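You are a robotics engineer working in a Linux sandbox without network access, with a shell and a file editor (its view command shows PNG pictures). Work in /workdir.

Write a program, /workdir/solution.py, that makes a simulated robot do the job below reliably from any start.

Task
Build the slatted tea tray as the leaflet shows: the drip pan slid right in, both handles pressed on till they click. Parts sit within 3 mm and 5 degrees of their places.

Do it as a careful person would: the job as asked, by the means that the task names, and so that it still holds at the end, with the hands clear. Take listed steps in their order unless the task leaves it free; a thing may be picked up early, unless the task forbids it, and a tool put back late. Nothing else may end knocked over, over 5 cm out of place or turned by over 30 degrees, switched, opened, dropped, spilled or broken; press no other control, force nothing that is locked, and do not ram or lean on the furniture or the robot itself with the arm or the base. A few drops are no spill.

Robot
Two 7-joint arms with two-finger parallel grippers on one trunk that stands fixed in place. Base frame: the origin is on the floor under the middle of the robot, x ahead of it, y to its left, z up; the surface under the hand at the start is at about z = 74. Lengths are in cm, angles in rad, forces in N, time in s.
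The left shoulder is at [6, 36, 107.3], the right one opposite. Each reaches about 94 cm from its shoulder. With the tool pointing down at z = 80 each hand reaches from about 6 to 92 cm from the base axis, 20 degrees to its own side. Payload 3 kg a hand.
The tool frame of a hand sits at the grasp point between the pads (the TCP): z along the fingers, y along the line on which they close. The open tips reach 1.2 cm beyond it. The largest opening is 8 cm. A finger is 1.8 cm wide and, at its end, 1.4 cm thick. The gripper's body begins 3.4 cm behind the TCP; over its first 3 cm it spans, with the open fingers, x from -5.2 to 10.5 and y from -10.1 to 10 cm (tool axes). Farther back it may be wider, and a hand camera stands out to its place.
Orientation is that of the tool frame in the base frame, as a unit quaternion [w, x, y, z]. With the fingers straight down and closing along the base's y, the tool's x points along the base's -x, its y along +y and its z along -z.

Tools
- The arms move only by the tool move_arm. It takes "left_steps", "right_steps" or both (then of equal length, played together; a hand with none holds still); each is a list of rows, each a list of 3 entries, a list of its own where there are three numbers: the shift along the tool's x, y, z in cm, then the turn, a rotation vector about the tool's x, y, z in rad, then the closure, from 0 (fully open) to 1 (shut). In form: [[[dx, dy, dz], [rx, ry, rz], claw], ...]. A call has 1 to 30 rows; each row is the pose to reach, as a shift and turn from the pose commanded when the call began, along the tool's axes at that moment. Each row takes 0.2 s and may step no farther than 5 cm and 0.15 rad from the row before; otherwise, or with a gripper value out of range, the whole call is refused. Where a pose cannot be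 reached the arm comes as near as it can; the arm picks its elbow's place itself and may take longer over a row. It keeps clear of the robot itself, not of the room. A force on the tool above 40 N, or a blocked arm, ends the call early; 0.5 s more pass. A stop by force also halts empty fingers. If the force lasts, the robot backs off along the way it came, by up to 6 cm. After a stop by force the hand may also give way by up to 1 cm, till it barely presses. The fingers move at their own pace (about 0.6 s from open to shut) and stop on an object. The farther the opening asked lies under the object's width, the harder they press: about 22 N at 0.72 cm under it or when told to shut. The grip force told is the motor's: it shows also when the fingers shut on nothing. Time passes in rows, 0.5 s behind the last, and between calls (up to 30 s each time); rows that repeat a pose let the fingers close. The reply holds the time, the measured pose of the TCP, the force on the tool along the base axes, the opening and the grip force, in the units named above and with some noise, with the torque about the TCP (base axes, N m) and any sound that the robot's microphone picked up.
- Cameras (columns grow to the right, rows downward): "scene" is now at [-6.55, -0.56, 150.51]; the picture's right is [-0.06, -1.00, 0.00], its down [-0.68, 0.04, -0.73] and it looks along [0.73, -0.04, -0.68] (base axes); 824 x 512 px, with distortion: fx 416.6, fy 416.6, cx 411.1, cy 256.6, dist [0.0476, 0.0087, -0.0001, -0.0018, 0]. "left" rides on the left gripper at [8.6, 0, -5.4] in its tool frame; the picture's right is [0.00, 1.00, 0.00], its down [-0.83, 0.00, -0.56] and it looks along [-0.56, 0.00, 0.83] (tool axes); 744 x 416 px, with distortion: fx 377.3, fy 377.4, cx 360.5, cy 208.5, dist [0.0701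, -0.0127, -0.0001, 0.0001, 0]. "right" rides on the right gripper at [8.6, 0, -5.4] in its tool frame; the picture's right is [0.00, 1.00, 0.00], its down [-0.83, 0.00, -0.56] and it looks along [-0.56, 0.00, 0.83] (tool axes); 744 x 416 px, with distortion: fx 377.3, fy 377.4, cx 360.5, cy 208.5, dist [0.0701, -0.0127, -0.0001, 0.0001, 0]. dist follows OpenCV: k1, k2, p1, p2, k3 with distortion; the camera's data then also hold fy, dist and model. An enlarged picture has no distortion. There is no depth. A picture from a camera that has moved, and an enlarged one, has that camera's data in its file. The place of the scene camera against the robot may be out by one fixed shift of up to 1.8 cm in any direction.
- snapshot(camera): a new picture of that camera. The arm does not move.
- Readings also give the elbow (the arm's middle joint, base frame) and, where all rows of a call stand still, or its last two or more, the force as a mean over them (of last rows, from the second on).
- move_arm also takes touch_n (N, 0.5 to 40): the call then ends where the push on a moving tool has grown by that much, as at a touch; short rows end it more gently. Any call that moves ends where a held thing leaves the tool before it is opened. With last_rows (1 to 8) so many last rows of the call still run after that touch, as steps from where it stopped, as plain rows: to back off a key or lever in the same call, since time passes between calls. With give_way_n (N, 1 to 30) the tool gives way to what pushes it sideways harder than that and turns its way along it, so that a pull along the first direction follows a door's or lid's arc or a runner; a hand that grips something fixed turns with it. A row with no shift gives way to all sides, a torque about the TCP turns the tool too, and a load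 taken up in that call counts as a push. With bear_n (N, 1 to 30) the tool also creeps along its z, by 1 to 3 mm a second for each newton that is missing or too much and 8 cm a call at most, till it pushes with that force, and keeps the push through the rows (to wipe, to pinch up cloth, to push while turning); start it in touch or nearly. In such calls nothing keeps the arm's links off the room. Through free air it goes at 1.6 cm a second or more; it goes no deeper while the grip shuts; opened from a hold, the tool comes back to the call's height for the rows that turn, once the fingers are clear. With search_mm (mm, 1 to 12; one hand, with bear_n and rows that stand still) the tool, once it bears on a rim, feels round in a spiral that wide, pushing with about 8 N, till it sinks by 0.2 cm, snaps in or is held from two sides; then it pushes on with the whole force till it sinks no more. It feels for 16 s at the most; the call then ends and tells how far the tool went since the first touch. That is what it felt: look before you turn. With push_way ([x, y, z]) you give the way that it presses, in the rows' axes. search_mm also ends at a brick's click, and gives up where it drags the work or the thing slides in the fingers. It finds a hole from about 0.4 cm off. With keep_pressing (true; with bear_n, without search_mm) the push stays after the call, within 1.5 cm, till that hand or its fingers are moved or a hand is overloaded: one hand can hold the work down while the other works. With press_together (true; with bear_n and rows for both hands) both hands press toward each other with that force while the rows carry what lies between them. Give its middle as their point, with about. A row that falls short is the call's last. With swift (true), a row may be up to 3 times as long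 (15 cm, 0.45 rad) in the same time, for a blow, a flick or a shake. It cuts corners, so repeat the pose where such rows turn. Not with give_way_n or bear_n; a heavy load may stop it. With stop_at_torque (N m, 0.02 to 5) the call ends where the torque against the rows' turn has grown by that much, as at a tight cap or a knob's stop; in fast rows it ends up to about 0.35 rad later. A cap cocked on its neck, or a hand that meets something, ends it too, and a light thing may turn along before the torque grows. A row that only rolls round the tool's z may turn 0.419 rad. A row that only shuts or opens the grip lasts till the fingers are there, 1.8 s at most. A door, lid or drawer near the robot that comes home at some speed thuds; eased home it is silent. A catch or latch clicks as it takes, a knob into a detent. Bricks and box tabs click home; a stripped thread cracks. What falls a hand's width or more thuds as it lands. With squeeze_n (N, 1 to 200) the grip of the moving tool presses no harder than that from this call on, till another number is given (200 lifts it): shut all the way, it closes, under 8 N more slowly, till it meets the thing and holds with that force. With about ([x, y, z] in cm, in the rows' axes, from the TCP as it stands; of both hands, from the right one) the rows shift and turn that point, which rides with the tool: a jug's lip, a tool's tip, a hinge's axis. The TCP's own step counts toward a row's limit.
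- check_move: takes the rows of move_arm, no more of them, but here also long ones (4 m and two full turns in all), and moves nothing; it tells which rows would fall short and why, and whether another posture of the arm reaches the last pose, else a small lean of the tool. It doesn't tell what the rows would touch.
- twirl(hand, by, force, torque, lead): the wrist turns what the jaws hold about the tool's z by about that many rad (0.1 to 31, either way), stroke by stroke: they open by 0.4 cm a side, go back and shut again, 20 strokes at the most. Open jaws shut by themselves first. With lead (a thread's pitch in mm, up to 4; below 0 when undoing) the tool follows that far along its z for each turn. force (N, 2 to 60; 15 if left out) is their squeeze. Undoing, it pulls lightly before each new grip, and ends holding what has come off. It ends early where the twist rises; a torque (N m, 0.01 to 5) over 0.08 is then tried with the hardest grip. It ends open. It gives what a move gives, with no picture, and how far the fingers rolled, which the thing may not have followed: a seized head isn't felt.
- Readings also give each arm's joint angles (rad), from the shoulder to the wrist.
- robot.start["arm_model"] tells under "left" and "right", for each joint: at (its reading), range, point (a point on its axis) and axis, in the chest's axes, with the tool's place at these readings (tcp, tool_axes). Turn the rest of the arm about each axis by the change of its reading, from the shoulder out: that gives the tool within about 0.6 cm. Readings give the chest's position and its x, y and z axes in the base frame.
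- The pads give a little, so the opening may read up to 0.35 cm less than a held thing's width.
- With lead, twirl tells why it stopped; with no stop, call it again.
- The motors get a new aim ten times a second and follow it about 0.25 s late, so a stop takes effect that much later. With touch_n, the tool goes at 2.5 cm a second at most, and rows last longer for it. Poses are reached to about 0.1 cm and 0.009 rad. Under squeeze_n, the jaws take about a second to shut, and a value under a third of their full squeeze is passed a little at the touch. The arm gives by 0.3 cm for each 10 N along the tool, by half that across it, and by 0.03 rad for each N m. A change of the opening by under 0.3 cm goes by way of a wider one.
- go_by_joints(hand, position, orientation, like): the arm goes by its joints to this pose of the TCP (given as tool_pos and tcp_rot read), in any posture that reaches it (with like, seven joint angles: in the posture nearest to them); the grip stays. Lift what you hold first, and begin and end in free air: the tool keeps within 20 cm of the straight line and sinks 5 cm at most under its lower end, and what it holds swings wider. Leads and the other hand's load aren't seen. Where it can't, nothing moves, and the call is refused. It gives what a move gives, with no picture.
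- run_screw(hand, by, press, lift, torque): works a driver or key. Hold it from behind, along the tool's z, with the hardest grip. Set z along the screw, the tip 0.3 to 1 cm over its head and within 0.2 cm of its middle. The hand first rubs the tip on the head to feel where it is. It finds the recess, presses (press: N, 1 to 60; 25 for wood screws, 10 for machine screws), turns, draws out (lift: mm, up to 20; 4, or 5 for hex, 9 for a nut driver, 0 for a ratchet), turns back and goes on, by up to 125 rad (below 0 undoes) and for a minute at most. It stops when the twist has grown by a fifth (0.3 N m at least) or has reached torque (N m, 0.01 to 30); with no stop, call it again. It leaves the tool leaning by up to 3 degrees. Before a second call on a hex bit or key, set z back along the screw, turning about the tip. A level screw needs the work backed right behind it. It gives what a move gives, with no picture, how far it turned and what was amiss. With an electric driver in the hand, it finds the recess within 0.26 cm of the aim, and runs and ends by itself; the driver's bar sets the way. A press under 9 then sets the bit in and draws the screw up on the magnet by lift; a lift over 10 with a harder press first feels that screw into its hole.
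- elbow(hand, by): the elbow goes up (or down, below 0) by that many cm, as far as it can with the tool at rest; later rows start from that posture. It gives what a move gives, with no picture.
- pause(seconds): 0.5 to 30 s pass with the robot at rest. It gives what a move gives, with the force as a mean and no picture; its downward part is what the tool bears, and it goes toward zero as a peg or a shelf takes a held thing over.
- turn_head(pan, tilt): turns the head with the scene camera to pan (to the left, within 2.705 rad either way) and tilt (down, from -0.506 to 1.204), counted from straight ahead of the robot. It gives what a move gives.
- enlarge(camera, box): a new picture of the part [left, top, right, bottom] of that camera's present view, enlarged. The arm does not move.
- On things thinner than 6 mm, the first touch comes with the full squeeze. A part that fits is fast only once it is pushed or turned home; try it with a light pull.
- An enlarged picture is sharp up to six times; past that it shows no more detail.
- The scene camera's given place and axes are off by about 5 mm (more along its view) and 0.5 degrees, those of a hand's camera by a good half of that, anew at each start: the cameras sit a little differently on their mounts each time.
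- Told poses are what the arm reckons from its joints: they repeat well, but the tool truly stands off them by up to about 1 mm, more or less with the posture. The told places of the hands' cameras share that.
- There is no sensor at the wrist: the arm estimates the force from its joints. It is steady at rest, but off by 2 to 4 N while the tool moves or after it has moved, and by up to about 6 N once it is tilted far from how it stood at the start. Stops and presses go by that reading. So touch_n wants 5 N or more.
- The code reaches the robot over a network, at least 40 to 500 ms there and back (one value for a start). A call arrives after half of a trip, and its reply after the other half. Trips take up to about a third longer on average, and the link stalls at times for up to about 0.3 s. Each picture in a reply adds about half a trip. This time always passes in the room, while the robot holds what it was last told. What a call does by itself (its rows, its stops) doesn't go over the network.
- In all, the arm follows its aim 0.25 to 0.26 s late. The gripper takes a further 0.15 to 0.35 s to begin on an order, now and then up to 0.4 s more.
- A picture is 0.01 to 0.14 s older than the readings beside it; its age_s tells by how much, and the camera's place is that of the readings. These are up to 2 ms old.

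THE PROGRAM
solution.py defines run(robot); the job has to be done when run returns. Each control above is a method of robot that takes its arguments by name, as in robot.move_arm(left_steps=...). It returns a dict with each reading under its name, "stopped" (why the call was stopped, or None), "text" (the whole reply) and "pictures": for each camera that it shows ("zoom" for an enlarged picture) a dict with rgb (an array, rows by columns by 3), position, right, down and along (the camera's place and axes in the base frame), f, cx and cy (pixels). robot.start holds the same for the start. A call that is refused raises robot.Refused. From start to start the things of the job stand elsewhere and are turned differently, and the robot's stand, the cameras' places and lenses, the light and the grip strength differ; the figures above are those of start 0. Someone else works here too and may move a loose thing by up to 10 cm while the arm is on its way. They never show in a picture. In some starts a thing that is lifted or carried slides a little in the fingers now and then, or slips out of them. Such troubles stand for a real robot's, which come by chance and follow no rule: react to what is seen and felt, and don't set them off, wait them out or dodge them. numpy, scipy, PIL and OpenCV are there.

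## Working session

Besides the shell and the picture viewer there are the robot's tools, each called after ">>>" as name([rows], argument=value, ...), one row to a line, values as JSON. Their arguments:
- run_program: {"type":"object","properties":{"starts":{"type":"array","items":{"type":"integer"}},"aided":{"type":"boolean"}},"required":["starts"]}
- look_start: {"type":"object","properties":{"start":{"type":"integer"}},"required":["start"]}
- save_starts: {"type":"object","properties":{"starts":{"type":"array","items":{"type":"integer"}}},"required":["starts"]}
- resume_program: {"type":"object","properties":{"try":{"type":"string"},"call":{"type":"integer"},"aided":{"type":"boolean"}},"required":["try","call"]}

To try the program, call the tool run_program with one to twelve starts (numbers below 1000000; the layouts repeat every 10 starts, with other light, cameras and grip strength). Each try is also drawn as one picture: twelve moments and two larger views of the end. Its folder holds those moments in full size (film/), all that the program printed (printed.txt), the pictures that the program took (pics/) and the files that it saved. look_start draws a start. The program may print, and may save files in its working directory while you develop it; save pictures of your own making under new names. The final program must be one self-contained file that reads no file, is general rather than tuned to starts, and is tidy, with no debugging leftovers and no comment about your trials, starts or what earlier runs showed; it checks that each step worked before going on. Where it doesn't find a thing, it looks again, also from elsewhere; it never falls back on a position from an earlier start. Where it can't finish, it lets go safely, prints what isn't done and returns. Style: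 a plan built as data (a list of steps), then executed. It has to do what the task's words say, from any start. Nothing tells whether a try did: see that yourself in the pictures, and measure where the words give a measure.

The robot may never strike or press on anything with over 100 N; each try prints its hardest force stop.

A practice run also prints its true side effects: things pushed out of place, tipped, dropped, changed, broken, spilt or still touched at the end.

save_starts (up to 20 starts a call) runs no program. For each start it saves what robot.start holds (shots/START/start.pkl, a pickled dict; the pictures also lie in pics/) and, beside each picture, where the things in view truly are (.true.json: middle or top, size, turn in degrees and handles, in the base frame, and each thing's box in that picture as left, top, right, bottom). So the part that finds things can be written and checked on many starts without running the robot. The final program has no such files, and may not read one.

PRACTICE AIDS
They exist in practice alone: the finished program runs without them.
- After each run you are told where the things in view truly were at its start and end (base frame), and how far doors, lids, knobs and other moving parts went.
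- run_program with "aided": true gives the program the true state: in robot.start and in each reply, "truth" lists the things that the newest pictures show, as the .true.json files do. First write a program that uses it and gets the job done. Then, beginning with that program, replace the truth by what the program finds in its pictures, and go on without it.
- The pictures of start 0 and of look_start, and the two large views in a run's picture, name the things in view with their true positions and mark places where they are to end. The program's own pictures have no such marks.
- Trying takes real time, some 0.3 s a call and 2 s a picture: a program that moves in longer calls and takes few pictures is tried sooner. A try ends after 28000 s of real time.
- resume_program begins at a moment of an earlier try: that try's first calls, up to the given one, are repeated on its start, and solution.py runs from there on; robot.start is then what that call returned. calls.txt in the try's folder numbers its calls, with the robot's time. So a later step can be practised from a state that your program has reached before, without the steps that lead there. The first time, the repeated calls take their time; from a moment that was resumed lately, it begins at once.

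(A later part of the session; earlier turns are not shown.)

View /workdir/pics/a.png

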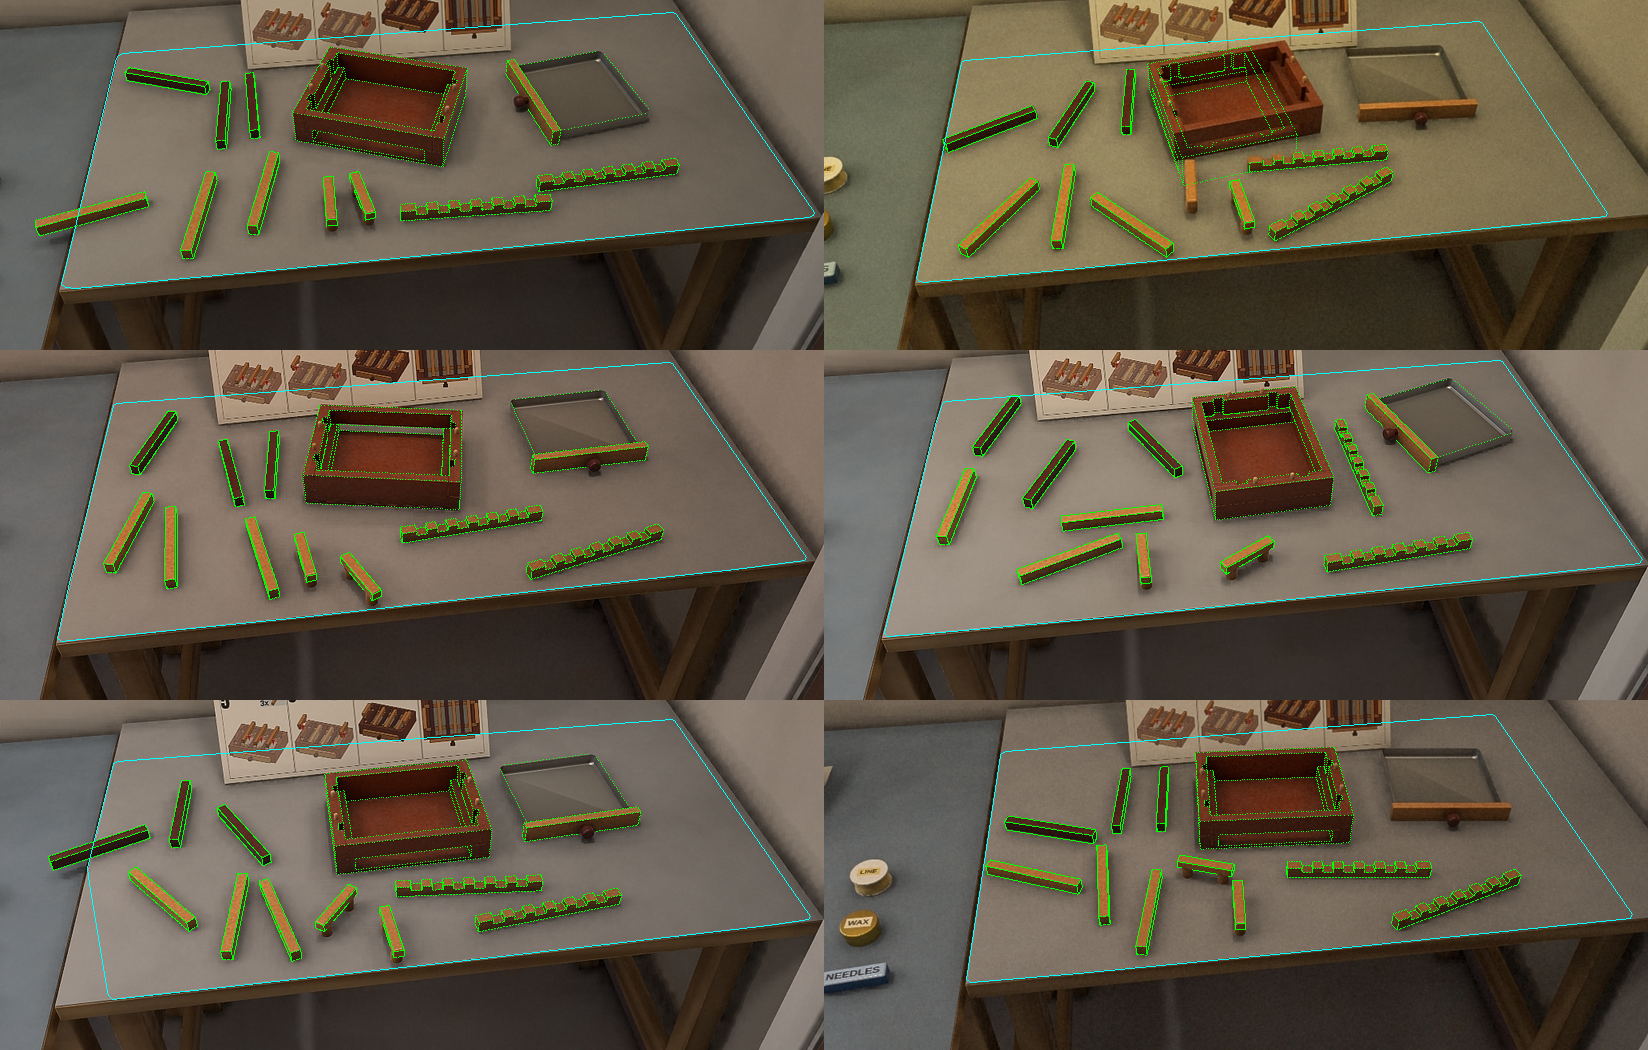

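```bash
cd /workdir; ls -la . src dev runs; cat src/a_geometry.py
```

```text
.:
total 40
drwxr-xr-x  8 agent agent 4096 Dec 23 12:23 .
drwxr-xr-x 22 root  root  4096 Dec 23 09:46 ..
drwxr-xr-x  2 agent agent 4096 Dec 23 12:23 dev
drwxr-xr-x  2 agent agent 4096 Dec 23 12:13 pics
drwxr-xr-x 16 agent agent 4096 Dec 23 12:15 runs
drwxr-xr-x 12 agent agent 4096 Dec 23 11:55 shots
-rw-r--r--  1 agent agent 5496 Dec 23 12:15 solution.py
drwxr-xr-x  2 agent agent 4096 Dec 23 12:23 src
drwxr-xr-x  3 agent agent 4096 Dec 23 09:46 start0

dev:
total 48
drwxr-xr-x 2 agent agent 4096 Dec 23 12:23 .
drwxr-xr-x 8 agent agent 4096 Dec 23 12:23 ..
-rw-r--r-- 1 agent agent 3616 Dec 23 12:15 base0.py
-rw-r--r-- 1 agent agent 1438 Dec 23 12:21 col.py
-rw-r--r-- 1 agent agent 4588 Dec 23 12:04 fit0.py
-rw-r--r-- 1 agent agent 2686 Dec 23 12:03 m1.py
-rw-r--r-- 1 agent agent 1568 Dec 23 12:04 m2.py
-rw-r--r-- 1 agent agent 2710 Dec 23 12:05 m3.py
-rw-r--r-- 1 agent agent  832 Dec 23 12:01 show.py
-rw-r--r-- 1 agent agent 2334 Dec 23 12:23 t_survey.py
-rw-r--r-- 1 agent agent  880 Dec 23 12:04 x.pkl

runs:
total 64
drwxr-xr-x 16 agent agent 4096 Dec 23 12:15 .
drwxr-xr-x  8 agent agent 4096 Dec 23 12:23 ..
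drwxr-xr-x  4 agent agent 4096 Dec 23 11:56 002_start0
drwxr-xr-x  4 agent agent 4096 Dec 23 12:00 003_start0
drwxr-xr-x  4 agent agent 4096 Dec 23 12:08 004_start0
drwxr-xr-x  4 agent agent 4096 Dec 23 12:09 004_start1
drwxr-xr-x  4 agent agent 4096 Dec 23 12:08 004_start2
drwxr-xr-x  4 agent agent 4096 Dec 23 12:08 004_start3
drwxr-xr-x  4 agent agent 4096 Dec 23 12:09 004_start4
drwxr-xr-x  4 agent agent 4096 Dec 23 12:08 004_start5
drwxr-xr-x  4 agent agent 4096 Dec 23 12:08 004_start6
drwxr-xr-x  4 agent agent 4096 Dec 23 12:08 004_start7
drwxr-xr-x  4 agent agent 4096 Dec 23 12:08 004_start8
drwxr-xr-x  4 agent agent 4096 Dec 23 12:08 004_start9
drwxr-xr-x  4 agent agent 4096 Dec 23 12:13 005_start4
drwxr-xr-x  4 agent agent 4096 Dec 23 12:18 006_start4

src:
total 32
drwxr-xr-x 2 agent agent  4096 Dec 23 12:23 .
drwxr-xr-x 8 agent agent  4096 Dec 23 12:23 ..
-rw-r--r-- 1 agent agent  7043 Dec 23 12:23 a_geometry.py
-rw-r--r-- 1 agent agent 15668 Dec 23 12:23 b_vision.py
"""Build the slatted tea tray: drip pan, bearers, dark slats, pale slats, handles.

Lengths are in cm and angles in degrees. A pose is a 4 x 4 matrix; a part's own axes have their
origin under its middle, x along its length and z up.
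"""
import itertools
from dataclasses import dataclass

import cv2
import numpy as np
from scipy import ndimage
from scipy.spatial.transform import Rotation

inv = np.linalg.inv
X, Y, Z, ROLL, PITCH, YAW = range(6)


# ---------------------------------------------------------------- poses

def rigid(x=0.0, y=0.0, z=0.0, roll=0.0, pitch=0.0, yaw=0.0):
    pose = np.eye(4)
    pose[:3, :3] = Rotation.from_euler("xyz", (roll, pitch, yaw), degrees=True).as_matrix()
    pose[:3, 3] = x, y, z
    return pose


def numbers(pose):
    """The six numbers from which rigid() makes this pose."""
    return np.r_[pose[:3, 3], Rotation.from_matrix(pose[:3, :3]).as_euler("xyz", degrees=True)]


def carry(pose, points):
    return np.asarray(points, float) @ pose[:3, :3].T + pose[:3, 3]


def raised(pose, height):
    return rigid(z=height) @ pose


def heading(pose):
    return np.degrees(np.arctan2(pose[1, 0], pose[0, 0]))


def wrap(angle):
    return (angle + 180.0) % 360.0 - 180.0


def apart(a, b):
    """Level distance between two poses."""
    return float(np.linalg.norm(a[:2, 3] - b[:2, 3]))


def box(x0, x1, y0, y1, z0, z1):
    return np.sort([[x0, y0, z0], [x1, y1, z1]], axis=0)


def corners(block):
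    return np.array(list(itertools.product(*block.T)))


def crosses(boxes, points, eye, start=0.0):
    """Which of the sight lines from points to eye meet one of the boxes, beyond the share start."""
    way = eye - points
    way = np.where(np.abs(way) < 1e-9, 1e-9, way)[:, None]
    a, b = (boxes[:, 0] - points[:, None]) / way, (boxes[:, 1] - points[:, None]) / way
    enter, leave = np.minimum(a, b).max(2), np.maximum(a, b).min(2)
    return ((enter < leave) & (leave > start) & (enter < 1.0)).any(1)


# ---------------------------------------------------------------- the parts of the kit

class Shape:
    """A part as a union of boxes, with points along its edges for fitting it to pictures.

    wood: boxes in the part's colour; turned: round pieces in that colour, which give no edges;
    tin: boxes of which only the top rim is fitted; extra: pieces that only take up room.
    """

    def __init__(self, colour, wood, turned=(), tin=(), extra=(), bevel=0.04, spacing=0.25):
        self.colour = colour
        self.coloured = np.array([*wood, *turned], float)
        self.boxes = np.array([*wood, *turned, *tin, *extra], float)
        self.bounds = np.array([self.boxes[:, 0].min(0), self.boxes[:, 1].max(0)])
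        edges = [self._edges(block, bevel, spacing) for block in wood]
        edges += [self._rim(block, spacing) for block in tin]
        self.points, self.along, self.outward = (np.concatenate(e) for e in zip(*edges))

    def _edges(self, block, bevel, spacing):
        points, along, outward = [], [], []
        for axis in range(3):
            a, b = np.eye(3)[(axis + 1) % 3], np.eye(3)[(axis + 2) % 3]
            count = max(1, int((block[1, axis] - block[0, axis]) / spacing))
            share = np.outer((np.arange(count) + 0.5) / count, np.eye(3)[axis])
            sides = np.array([a + b, a - b, b - a, -a - b])
            for corner in (0 * a, a, b, a + b):
                line = block[0] + (share + corner) * (block[1] - block[0])
                probes = (line[:, None] + 0.02 * sides)[:, :, None]
                solid = ((probes > self.boxes[:, 0]) & (probes < self.boxes[:, 1])).all(3).any(2)
                edge = solid.sum(1) % 2 == 1
                out = -(solid[edge] @ sides) / np.sqrt(2)
                points.append(line[edge] - 0.41 * bevel * out * (solid[edge].sum(1) == 1)[:, None])
                along.append(np.tile(np.eye(3)[axis], (edge.sum(), 1)))
                outward.append(out)
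        return np.concatenate(points), np.concatenate(along), np.concatenate(outward)

    @staticmethod
    def _rim(block, spacing):
        (x0, y0, _), (x1, y1, top) = block
        ends = [((x, y0 + 1), (x, y1 - 1)) for x in (x0, x1)] + [((x0 + 1, y1), (x1 - 1, y1))]
        lines = [np.linspace(a, b, int(np.hypot(*np.subtract(b, a)) / spacing / 2)) for a, b in ends]
        flat = np.concatenate(lines)
        along = np.concatenate([np.tile(np.eye(3)[k], (len(line), 1)) for k, line in zip((1, 1, 0), lines)])
        return np.c_[flat, np.full(len(flat), top)], along, np.tile([0.0, 0.0, 1.0], (len(flat), 1))


WALL_TOP, DOWEL_TOP, FLOOR_TOP, POCKET_FLOOR = 5.2, 6.2, 0.5, 2.6
BEARER_Y, DOWEL_X, DOWEL_Y = 4.2, 9.85, 2.5
BEARER_HEIGHT, NOTCH_FLOOR, SLAT_HEIGHT, HANDLE_HEIGHT = 1.75, 1.0, 1.6, 3.0
NOTCH_X = [2.8 * (k - 2.5) for k in range(6)]


def frame_shape():
    wood = [box(-10.65, 10.65, -8, 8, 0, FLOOR_TOP), box(-9.05, 9.05, 6.8, 8, FLOOR_TOP, WALL_TOP),
            box(-9.05, 9.05, -8, -6.8, 2.55, WALL_TOP)]
    for s in (-1, 1):
        wood += [box(9.75 * s, 10.65 * s, -8, 8, FLOOR_TOP, WALL_TOP),
                 box(9.05 * s, 9.75 * s, -8, 8, FLOOR_TOP, 2.55),
                 box(8.0 * s, 9.05 * s, -8, 6.8, FLOOR_TOP, 2.55)]
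        wood += [box(9.05 * s, 9.75 * s, y0, y1, 2.55, WALL_TOP)
                 for y0, y1 in ((-8, -4.91), (-3.49, 3.49), (4.91, 8))]
    dowels = [box(x - 0.33, x + 0.33, y - 0.33, y + 0.33, WALL_TOP, DOWEL_TOP)
              for x in (-DOWEL_X, DOWEL_X) for y in (-DOWEL_Y, DOWEL_Y)]
    return Shape("frame", wood, extra=dowels, spacing=0.35)


def bearer_shape():
    ends = [-9.69] + [x + s * 0.71 for x in NOTCH_X for s in (-1, 1)] + [9.69]
    teeth = [box(a, b, -0.65, 0.65, NOTCH_FLOOR, BEARER_HEIGHT) for a, b in zip(ends[::2], ends[1::2])]
    return Shape("pale", [box(-9.69, 9.69, -0.65, 0.65, 0, NOTCH_FLOOR)] + teeth, spacing=0.2)


SLAT = [box(-6.7, 6.7, -0.65, 0.65, 0, SLAT_HEIGHT)]
SHAPES = {
    "frame": frame_shape(),
    "pan": Shape("pale", [box(-8.6, 8.6, -0.6, 0.6, 0, 2.6)], tin=[box(-7.86, 7.86, 0.6, 15.2, 0, 1.8)],
                 extra=[box(-0.85, 0.85, -2.6, -0.6, 0.45, 2.15)]),
    "bearer": bearer_shape(),
    "dark slat": Shape("dark", SLAT, spacing=0.15),
    "pale slat": Shape("pale", SLAT, spacing=0.15),
    "handle": Shape("pale", [box(-3.8, 3.8, -0.7, 0.7, 1.8, HANDLE_HEIGHT)],
                    turned=[box(x - 0.7, x + 0.7, -0.7, 0.7, 0, 1.8) for x in (-DOWEL_Y, DOWEL_Y)],
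                    bevel=0.2, spacing=0.12),
}


@dataclass(eq=False)
class Part:
    kind: str
    pose: np.ndarray

    @property
    def shape(self):
        return SHAPES[self.kind]

    def solid(self):
        return self.pose, self.shape.boxes

    def outline(self, margin=0.0):
        """The corners of its footprint on the table."""
        grown = self.shape.bounds + margin * np.array([[-1.0], [1.0]])
        return cv2.convexHull(carry(self.pose, corners(grown))[:, :2].astype(np.float32))[:, 0]


def overlap(a, b):
    """Whether two convex outlines share any ground."""
    return cv2.intersectConvexConvex(a, b)[0] > 1e-3
```

```bash
cd /workdir; cat src/b_vision.py
```

```text
# ---------------------------------------------------------------- seeing

HUES = {"pale": (42, 72), "frame": (14, 41), "dark": (-15, 23)}


def ramp(value, low, high):
    return np.clip((value - low) / (high - low), 0.0, 1.0)


class View:
    """One picture, with its camera's pose and maps of where it shows each kind of wood."""

    def __init__(self, picture, mount, white=None):
        self.told = np.eye(4)
        axes = np.stack([picture["right"], picture["down"], picture["along"]], axis=1)
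        self.told[:3, :3], self.told[:3, 3] = Rotation.from_matrix(axes).as_matrix(), picture["position"]
        self.pose = self.told @ mount
        self.focal, self.centre = picture["f"], np.array([picture["cx"], picture["cy"]])
        self.lens = picture.get("dist", (0.0, 0.0))
        self.size = np.array(picture["rgb"].shape[1::-1])
        rgb = picture["rgb"].astype(np.float32)
        self.light = cv2.GaussianBlur(np.log(rgb + 12), (0, 0), 0.8)
        smooth = np.log(cv2.GaussianBlur(rgb, (0, 0), 0.9) + 5)
        self.tint = np.dstack([smooth[..., 0] - smooth[..., 1], smooth[..., 1] - smooth[..., 2]])
        self.white = self._table_tint() if white is None else white
        a, b = (self.tint - self.white).transpose(2, 0, 1)
        self.vivid, hue = np.hypot(a, b), np.degrees(np.arctan2(b, a))
        self.wood = {name: (ramp(self.vivid, 0.13, 0.27) * ramp(hue, low - 4, low + 4)
                            * ramp(hue, high + 4, high - 4)).astype(np.float32)
                     for name, (low, high) in HUES.items()}
        self.fingers = []

    def _table_tint(self):
        """The table top is grey, so its tint is the camera's colour cast."""
        x, y = np.mgrid[57:92:1.0, -45:20:1.0]
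        spots = self.pixels(np.c_[x.ravel(), y.ravel(), np.full(x.size, 74.0)])
        u, v = spots[self.shows(spots)].astype(int).T
        tints = self.tint[v, u]
        greyer = tints[tints.sum(1) <= np.percentile(tints.sum(1), 70)]
        return np.median(greyer, axis=0)

    def project(self, points):
        """Pixels of points that are given in the camera's axes."""
        flat = points[:, :2] / np.maximum(points[:, 2:], 0.5)
        square = np.minimum((flat ** 2).sum(1, keepdims=True), 2.5)
        return flat * (1 + self.lens[0] * square + self.lens[1] * square ** 2) * self.focal + self.centre

    def pixels(self, points):
        return self.project(carry(inv(self.pose), points))

    def shows(self, pixels, margin=3):
        return ((pixels > margin) & (pixels < self.size - 1 - margin)).all(1)

    @staticmethod
    def read(image, pixels):
        pixels = pixels.astype(np.float32)
        return cv2.remap(image, pixels[..., 0], pixels[..., 1], cv2.INTER_LINEAR,
                         borderMode=cv2.BORDER_REPLICATE)

    def silhouette(self, part, grow=0):
        mask = np.zeros(self.size[::-1], np.uint8)
        for block in part.shape.boxes:
            spots = self.pixels(carry(part.pose, corners(block)))
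            cv2.fillConvexPoly(mask, cv2.convexHull(np.round(spots).astype(np.int32)), 1)
        return cv2.dilate(mask, np.ones((2 * grow + 1,) * 2, np.uint8))


class Edges:
    """The edge points of a shape that a view shows, and what the picture holds across each."""

    def __init__(self, view, shape, in_camera, blockers):
        eye = inv(in_camera)[:3, 3]
        points = carry(in_camera, shape.points)
        seen = np.flatnonzero(view.shows(view.project(points)) & (points[:, 2] > 1.0))
        lifted = shape.points[seen] + 0.12 * shape.outward[seen]
        clear = ~crosses(shape.boxes, lifted, eye)
        for pose, boxes in [*blockers, *view.fingers]:
            into = inv(pose) @ view.pose @ in_camera
            clear &= ~crosses(boxes, carry(into, lifted), carry(into, eye))
        self.view, self.colour, seen = view, shape.colour, seen[clear]
        self.points, along = shape.points[seen], shape.along[seen]
        self.pixels = self.at(in_camera)
        step = view.project(carry(in_camera, self.points + 0.01 * along)) - self.pixels
        self.tangent = step / (np.linalg.norm(step, axis=1, keepdims=True) + 1e-9)
        self.normal = self.tangent @ [[0.0, 1.0], [-1.0, 0.0]]
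        self.cm_per_pixel = points[seen, 2] / view.focal
        across = np.cross(along, self.points - eye)
        across /= np.linalg.norm(across, axis=1, keepdims=True) + 1e-9
        shift = view.project(carry(in_camera, self.points + 0.01 * across)) - self.pixels
        across *= np.sign((shift * self.normal).sum(1))[:, None]
        before, after = (crosses(shape.coloured, self.points + s * across, eye, -9.0) for s in (-0.15, 0.15))
        self.side = after.astype(float) - before

    def __len__(self):
        return len(self.points)

    def at(self, in_camera):
        return self.view.project(carry(in_camera, self.points))

    def offsets(self, in_camera):
        """How far across its edge each point lies, in pixels, with the shape at another pose."""
        return ((self.at(in_camera) - self.pixels) * self.normal).sum(1)

    def _lines(self, image, steps):
        line = self.pixels[:, None] + self.normal[:, None] * steps[:, None]
        return sum(self.view.read(image, line + s * self.tangent[:, None]) for s in (-1.5, 0.0, 1.5)) / 3

    def contrast(self, reach):
        """Edge strength across each point at half-pixel steps, from -reach to reach."""
        line = self._lines(self.view.light, np.arange(-2 * reach - 1, 2 * reach + 2) / 2)
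        change = line[:, 2:] - line[:, :-2]
        grey = change.mean(2)
        return np.sqrt(grey ** 2 + 4 * ((change - grey[..., None]) ** 2).sum(2))

    def border(self, reach, width=2):
        """How well the wood's colour ends across each point of the outline, at the same steps."""
        line = self._lines(self.view.wood[self.colour], np.arange(-2 * (reach + width), 2 * (reach + width) + 1) / 2)
        return (line[:, 4 * width:] - line[:, :-4 * width]) * self.side[:, None]

    def nearest(self, reach):
        """The offset of the likeliest picture edge within reach of each point, and its weight."""
        strength = self.contrast(reach + 1)
        steps = np.arange(-2 * reach - 1, 2 * reach + 2) / 2
        left, mid, right = strength[:, :-2], strength[:, 1:-1], strength[:, 2:]
        peaks = (mid >= left) & (mid > right)
        best = np.argmax(peaks * mid * np.exp(-0.5 * (steps / reach) ** 2), axis=1)
        left, mid, right, found = (a[np.arange(len(best)), best] for a in (left, mid, right, peaks))
        offset = steps[best] + 0.25 * (left - right) / np.minimum(left - 2 * mid + right, -1e-6)
        return offset * found, found * ramp(mid, 0.015, 0.08)


def nudge(axis, amount):
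    return rigid(*(amount * np.eye(6)[axis]))


def search(view, shape, pose, spans, blockers=()):
    """The pose, within spans {axis: size} of the given one, whose edges suit the picture best."""
    axes, sizes = list(spans), np.array(list(spans.values()), float)
    grid = np.array(list(itertools.product(np.linspace(-1, 1, 9), repeat=len(axes))))
    for _ in range(4):
        in_camera = inv(view.pose) @ pose
        edges = Edges(view, shape, in_camera, blockers)
        if len(edges) < 12:
            break
        slopes = np.array([edges.offsets(in_camera @ nudge(a, s / 20)) * 20 for a, s in zip(axes, sizes)])
        pitch = np.percentile(np.abs(slopes).sum(0), 70) / 4
        reach = int(min(np.abs(slopes).sum(0).max(), 110)) + 2
        merit = 0.6 * ramp(edges.contrast(reach), 0.015, 0.09) + edges.border(reach, int(max(2, pitch / 2)))
        merit = ndimage.gaussian_filter1d(ndimage.maximum_filter1d(merit, int(pitch) + 1), 0.6 * pitch + 0.5)
        index = np.clip(np.round(2 * (grid @ slopes + reach)).astype(int), 0, 4 * reach)
        best = grid[np.argmax(merit[np.arange(len(edges)), index].mean(1) - 0.004 * (grid ** 2).sum(1))]
        pose = pose @ rigid(*(np.eye(6)[axes].T @ (best * sizes)))
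        if pitch < 2.0:
            break
        sizes = sizes / 2.5
    return pose


def adjust(views, shape, in_camera, spreads, blockers=(), reaches=(4, 3, 2, 2)):
    """Fit numbers v, each expected within its spread of 0, so that in_camera(view, v) suits the views."""
    spreads = np.asarray(spreads, float)
    values = np.zeros(len(spreads))
    for reach in reaches:
        slopes, misses, weights, scales = [], [], [], []
        for view in views:
            edges = Edges(view, shape, in_camera(view, values), blockers)
            if len(edges) < 12:
                continue
            offset, weight = edges.nearest(reach)
            rows = [edges.offsets(in_camera(view, values + 0.02 * s)) / 0.02 for s in np.diag(spreads)]
            slopes.append(np.array(rows).T)
            misses.append(offset)
            weights.append(weight * 25 / max(weight.sum(), 50))
            scales.append(np.hypot(0.6, 0.012 / edges.cm_per_pixel))
        if not slopes:
            break
        slope, miss, weight, scale = (np.concatenate(a) for a in (slopes, misses, weights, scales))
        change = np.zeros(len(spreads))
        for _ in range(4):
            trust = weight / (scale ** 2 + (miss - slope @ change) ** 2 * 2 / reach)
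            change = np.linalg.solve((slope.T * trust) @ slope + np.eye(len(spreads)),
                                     (slope.T * trust) @ miss - values / spreads)
        values = values + change * spreads
    return values


def refine(view, shape, pose, spreads, blockers=()):
    """The pose fitted to the picture's edges along the axes in spreads {axis: expected error}."""
    basis = np.eye(6)[list(spreads)].T
    values = adjust([view], shape, lambda v, x: inv(v.pose) @ pose @ rigid(*(basis @ x)),
                    list(spreads.values()), blockers)
    return pose @ rigid(*(basis @ values))


@dataclass
class Likeness:
    """How well a picture bears a pose out; each share runs from 0 to 1."""
    edges: float = 0.0
    outline: float = 0.0
    ends: float = 0.0
    count: int = 0

    @property
    def score(self):
        return (self.edges + self.outline + self.ends) / 3


def likeness(view, shape, pose, blockers=()):
    edges = Edges(view, shape, inv(view.pose) @ pose, blockers)
    if len(edges) < 12:
        return Likeness()
    offset, weight = edges.nearest(3)
    close = weight * (np.abs(offset) < np.hypot(1.2, 0.05 / edges.cm_per_pixel))
    border, rim = edges.border(0, 3)[:, 0], edges.side != 0
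    tip = shape.coloured[:, 1, X].max() - 0.12
    ends = [border[rim & (s * edges.points[:, X] > tip)] for s in (-1, 1)]
    ends = [end.mean() for end in ends if len(end) > 2]
    outline = border[rim].mean() if rim.any() else 0.0
    return Likeness(close.mean(), outline, min(ends, default=outline), len(edges))


def fit_lying(view, part, within, blockers=(), turn=8.0):
    """A part fitted to a picture as it lies level, near where it is taken to be."""
    pose = search(view, part.shape, part.pose, {X: within, Y: within, YAW: turn}, blockers)
    pose = refine(view, part.shape, pose, {X: 0.5, Y: 0.5, YAW: 3.0}, blockers)
    return Part(part.kind, pose), likeness(view, part.shape, pose, blockers)


class Ground:
    """The table seen from straight above, as maps over a grid of the base's x and y."""
    STEP, LOW, HIGH = 0.25, np.array([48.0, -62.0]), np.array([102.0, 42.0])

    def __init__(self, view, level):
        self.view, self.level = view, level
        self.x, self.y = np.mgrid[self.LOW[0]:self.HIGH[0]:self.STEP, self.LOW[1]:self.HIGH[1]:self.STEP]

    def flat(self, image, height=0.0):
        """A map of an image of the view, for what lies at that height over the table."""
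        spots = self.view.pixels(np.c_[self.x.ravel(), self.y.ravel(), np.full(self.x.size, self.level + height)])
        return self.view.read(image, spots.reshape(*self.x.shape, 2)) * self.view.shows(spots).reshape(self.x.shape)

    def cells(self, outline):
        mask = np.zeros(self.x.shape, np.uint8)
        cv2.fillConvexPoly(mask, np.round((outline - self.LOW) / self.STEP).astype(np.int32)[:, ::-1], 1)
        return mask > 0

    def top(self):
        """Where the table top is: the hull of the largest patch of its plain grey."""
        grey = self.flat(self.view.light.mean(2))
        plain = (self.flat(cv2.GaussianBlur(self.view.vivid, (0, 0), 1.0)) < 0.11) & (grey > 0)
        plain &= np.abs(grey - np.median(grey[plain])) < 0.22
        labels, count = ndimage.label(ndimage.binary_opening(plain, iterations=2))
        patch = labels == 1 + np.argmax(ndimage.sum_labels(plain, labels, np.arange(1, count + 1)))
        return self.cells(cv2.convexHull(np.c_[self.x[patch], self.y[patch]].astype(np.float32))[:, 0])

    def matches(self, image, height, length, width, count):
        """Poses at which a patch of that size is filled and its surroundings are not, best first."""
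        filled = self.flat(image, height)
        half = int((np.hypot(length, width) / 2 + 1.5) / self.STEP)
        dx, dy = np.mgrid[-half:half + 1, -half:half + 1] * self.STEP
        yaws, merits = np.arange(0.0, 180.0, 6.0), []
        for yaw in np.radians(yaws):
            u = np.abs(dx * np.cos(yaw) + dy * np.sin(yaw)) - length / 2
            v = np.abs(dy * np.cos(yaw) - dx * np.sin(yaw)) - width / 2
            zones = ((1.0, (u < 0) & (v < 0)), (-0.5, (u < 0) & (np.abs(v - 1.3) < 0.3)),
                     (-0.6, (np.abs(u - 1.1) < 0.4) & (v < 0)))
            kernel = sum(weight * zone / zone.sum() for weight, zone in zones)
            merits.append(cv2.filter2D(filled, -1, kernel.astype(np.float32), borderType=cv2.BORDER_CONSTANT))
        merit, turn = np.max(merits, axis=0), np.argmax(merits, axis=0)
        peaks = np.argwhere((merit == ndimage.maximum_filter(merit, 11)) & (merit > 0.42))
        peaks = sorted(map(tuple, peaks), key=lambda cell: -merit[cell])[:count]
        return [rigid(self.x[cell], self.y[cell], self.level, yaw=yaws[turn[cell]]) for cell in peaks]


def either_way(view, part, within, blockers=()):
    """Fit a part that is not symmetric both ways round, and keep the way that suits better."""
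    fits = [fit_lying(view, Part(part.kind, part.pose @ rigid(yaw=yaw)), within, blockers) for yaw in (0, 180)]
    return max(fits, key=lambda fit: fit[1].score)


def find_frame(ground):
    view = ground.view
    guesses = ground.matches(view.wood["frame"], WALL_TOP / 2, 22.0, 17.5, 2)
    fits = [either_way(view, Part("frame", pose @ rigid(yaw=yaw)), 2.0) for pose in guesses for yaw in (-10, 0, 10)]
    return max(fits, key=lambda fit: fit[1].score, default=(None, Likeness()))


def find_loose(ground, wanted, known):
    """The parts in wanted {kind: count} that lie on the table, apart from those known."""
    view, blockers = ground.view, [part.solid() for part in known]
    taken = sum((view.silhouette(part, 1) for part in known), np.zeros(view.size[::-1])) > 0
    fits = []
    for kind, count in wanted.items():
        shape = SHAPES[kind]
        low, high = shape.coloured[0, 0], shape.coloured[:, 1].max(0)
        image = view.wood[shape.colour] * ~taken
        for pose in ground.matches(image, (low[Z] + high[Z]) / 2, 2 * high[X], 1.4, 3 * count + 3) if count else ():
            fit = either_way if kind == "pan" else fit_lying
            fits.append(fit(view, Part(kind, pose), 1.2, blockers))
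    found = []
    for part, like in sorted(fits, key=lambda fit: -fit[1].score):
        own = view.silhouette(part) > 0
        spare = sum(other.kind == part.kind for other in found) < wanted[part.kind]
        if spare and like.score > 0.55 and taken[own].mean() < 0.4:
            found.append(part)
            taken |= own
    return found
```

```bash
cd /workdir; cat dev/base0.py; cat dev/t_survey.py; cat dev/show.py
```

```text
import numpy as np, pickle, time, cv2
from scipy.spatial.transform import Rotation as Rot
def R_of(q): return Rot.from_quat([q[1],q[2],q[3],q[0]]).as_matrix()
def down(yaw,pitch=0):
    # yaw 0: camera toward robot
    return Rot.from_euler('z',yaw,degrees=True).as_matrix()@np.diag([-1.,1,-1])@Rot.from_euler('y',pitch,degrees=True).as_matrix()
class X:
    def __init__(s,robot):
        s.r=robot; s.last=robot.start; s.claw={'left':0,'right':0}; s.log=[]
    def pose(s,h): return np.array(s.last[h+'_tool_pos']),R_of(s.last[h+'_tcp_rot'])
    def rows(s,h,p,R,step=4.,rs=0.14,claw=None):
        p0,R0=s.pose(h); d=R0.T@(np.array(p,float)-p0); rv=Rot.from_matrix(R0.T@R).as_rotvec()
        n=int(max(1,np.ceil(np.linalg.norm(d)/step),np.ceil(np.linalg.norm(rv)/rs)))
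        c=s.claw[h] if claw is None else claw
        return [[(d*k/n).tolist(),(rv*k/n).tolist(),c] for k in range(1,n+1)]
    def go(s,h,p,R,claw=None,step=4.,**kw):
        if claw is not None: s.claw[h]=claw
        rows=s.rows(h,p,R,step=step)
        t=time.time()
        s.last=s.r.move_arm(**{h+'_steps':rows[:30]},**kw)
        q,Q=s.pose(h)
        s.say('go',h,np.round(p,2),'err',np.round(q-p,2),round(np.degrees(Rot.from_matrix(Q.T@R).magnitude()),2),s.last['stopped'],'t',s.last['time_s'],'w',s.last[h+'_gripper_width'],s.last[h+'_finger_force'],s.last[h+'_moment'],s.last[h+'_joint angles'],s.last[h+'_force'])
        return s.last
    def keep(s,tag,r,cam):
        s.log.append((tag,dict(r['pictures'][cam]),{k:v for k,v in s.last.items() if k not in('pictures','text')}))
    def save(s): pickle.dump(s.log,open('log.pkl','wb'))
    def say(s,*a):
        open('out.txt','a').write(' '.join(str(b) for b in a)+'\n')
    def grip(s,h,c,**kw):
        s.claw[h]=c; s.last=s.r.move_arm(**{h+'_steps':[[[0,0,0],[0,0,0],c]]},**kw); s.say('grip',c,s.last[h+'_gripper_width'],s.last[h+'_finger_force'],s.last['stopped'],s.last['time_s'],s.last[h+'_tool_pos'])
    def snap(s,tag,cam,box=None):
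        r=s.r.snapshot(camera=cam) if box is None else s.r.enlarge(camera=cam,box=box)
        s.keep(tag,r,cam if box is None else 'zoom'); return r
    def truth(s,name):
        r=s.r.snapshot(camera='right'); t=[(a['centre'],a['yaw'],a['tilt']) for a in r['truth'] if a['name']==name]; s.say('truth',name,t); return t
    def pause(s,h='right'):
        s.last=s.r.pause(seconds=.6); s.say('pause',s.last[h+'_force'],s.last[h+'_moment'],s.last[h+'_tool_pos'],s.last[h+'_tcp_rot'])
def U(a): return np.array([np.cos(np.radians(a)),np.sin(np.radians(a)),0])
class Kin:
    def __init__(s,m,chest):
        s.q0=np.array(m['at']);s.rng=np.array(m['range']);s.pt=np.array(m['point'])+chest;s.ax=np.array(m['axis']);s.ax/=np.linalg.norm(s.ax,axis=1,keepdims=True)
        s.tcp=np.array(m['tcp'])+chest;s.R=Rot.from_matrix(np.array(m['tool_axes']).T).as_matrix()
    def fk(s,q):
        Rs=Rot.from_rotvec(s.ax*(q-s.q0)[:,None]).as_matrix();R=np.eye(3);t=np.zeros(3);P=[];A=[]
        for i in range(7):
            P.append(R@s.pt[i]+t);A.append(R@s.ax[i]);t=t+R@(s.pt[i]-Rs[i]@s.pt[i]);R=R@Rs[i]
        return R@s.tcp+t,R@s.R,np.array(P),np.array(A)
    def ik(s,p,R,q,j1):
        q=np.array(q,float)
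        for it in range(60):
            q[0]+=np.clip(j1-q[0],-.1,.1)
            t,Q,P,A=s.fk(q);e=np.r_[(p-t)/30,Rot.from_matrix(R@Q.T).as_rotvec()];J=np.r_[np.cross(A,t-P).T/30,A.T][:,1:]
            d=np.linalg.solve(J.T@J+1e-3*np.eye(6),J.T@e);q[1:]+=d*min(1,.3/np.abs(d).max());q=np.clip(q,s.rng[:,0],s.rng[:,1])
        return q,np.linalg.norm(e),P
def quat(R): q=Rot.from_matrix(R).as_quat(); return [q[3],q[0],q[1],q[2]]
import sys,time; sys.path.insert(0,'dev')
from show import *
exec(open('src/a_geometry.py').read()+open('src/b_vision.py').read())
np.set_printoptions(precision=2,suppress=True,linewidth=200)
N={'tea tray frame':'frame','drip pan':'pan','notched bearer':'bearer','tray handle':'handle'}
def true_parts(tr):
    o=[]
    for t in tr:
        k=N.get(t['name'],t['name'])
        if k not in SHAPES: continue
        T=rigid(t['centre'][0],t['centre'][1],t['foot_top_z'][0],yaw=t['yaw']+(90 if 'slat' in k or k=='handle' else 0))
        o.append(Part(k,T@rigid(y=-6.3) if k=='pan' else T))
    return o
def overlay(rgb,view,parts):
    im=np.ascontiguousarray(rgb[:,:,::-1])
    for p in parts:
        for u,v in np.round(Edges(view,p.shape,inv(view.pose)@p.pose,[q.solid() for q in parts if q is not p]).pixels).astype(int): im[v,u]=(0,255,0)
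    return im
if __name__=='__main__':
  ims=[]
  for s in range(10):
    L={t:p for t,p,_ in load(f'004_start{s}')};tr=true_parts(L['truth']);t0=time.time()
    v=View(L['table'],np.eye(4));g=Ground(v,74.);f,lk=find_frame(g);t1=time.time()
    F=tr[0].pose
    m=adjust([v],f.shape,lambda v,x:inv(rigid(*x)@v.told)@f.pose,[.01,.01,.01]+[1e-4]*3)
    sh=F[:3,3]-f.pose[:3,3];v.pose=rigid(*sh)@v.told
    F=rigid(*F[:3,3],yaw=heading(f.pose));base=v.pose
    x=adjust([v],f.shape,lambda v,x:inv(base@rigid(*x))@F,[1,1,1.5]);v.pose=base@rigid(*x)
    P=find_loose(g,{'pan':1,'bearer':2,'dark slat':3,'pale slat':3,'handle':2},[Part('frame',F)])
    er=[];sc=[]
    for p in P:
        q=min([q for q in tr if q.kind==p.kind],key=lambda q:apart(q.pose,p.pose));d=wrap(heading(q.pose)-heading(p.pose))
        er.append((apart(q.pose,p.pose),abs(d if p.kind=='pan' else wrap(2*d)/2)));sc.append(likeness(v,p.shape,p.pose).score)
    print(s,'frame',numbers(inv(tr[0].pose)@f.pose)[[0,1,5]],round(lk.score,2),round(likeness(v,f.shape,refine(v,f.shape,F@rigid(yaw=180),{X:.5,Y:.5,YAW:3})).edges,2),round(likeness(v,f.shape,F).edges,2),x,len(P),np.max(er,0),np.round(sc,2),round(t1-t0,1),round(time.time()-t1,1))
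    im=overlay(L['table']['rgb'],v,P+[Part('frame',F)]);tp=g.top();c=cv2.convexHull(np.c_[g.x[tp],g.y[tp]].astype(np.float32))[:,0]
    cv2.polylines(im,[v.pixels(np.c_[c,np.full(len(c),74)]).astype(np.int32)],True,(255,255,0));ims.append(im[80:430])
  sheet(ims[2:8],2,'pics/a.png')
import pickle,sys,cv2,numpy as np
def load(run): return pickle.load(open(f'/workdir/runs/{run}/log.pkl','rb'))
def sheet(ims,cols,out,scale=1):
    h=max(i.shape[0] for i in ims); w=max(i.shape[1] for i in ims)
    ims=[cv2.copyMakeBorder(i,0,h-i.shape[0],0,w-i.shape[1],cv2.BORDER_CONSTANT) for i in ims]
    while len(ims)%cols: ims.append(np.zeros_like(ims[0]))
    S=np.vstack([np.hstack(ims[i:i+cols]) for i in range(0,len(ims),cols)])
    if scale!=1: S=cv2.resize(S,None,fx=scale,fy=scale,interpolation=cv2.INTER_AREA if scale<1 else cv2.INTER_CUBIC)
    cv2.imwrite(out,S)
if __name__=='__main__':
    L={t:p for t,p,_ in load(sys.argv[1])}
    ims=[]
    for t in sys.argv[3:]:
        im=np.ascontiguousarray(L[t]['rgb'][:,:,::-1]); cv2.putText(im,t,(5,20),0,.7,(0,255,255),2); ims.append(im)
    sheet(ims,2,sys.argv[2])
```

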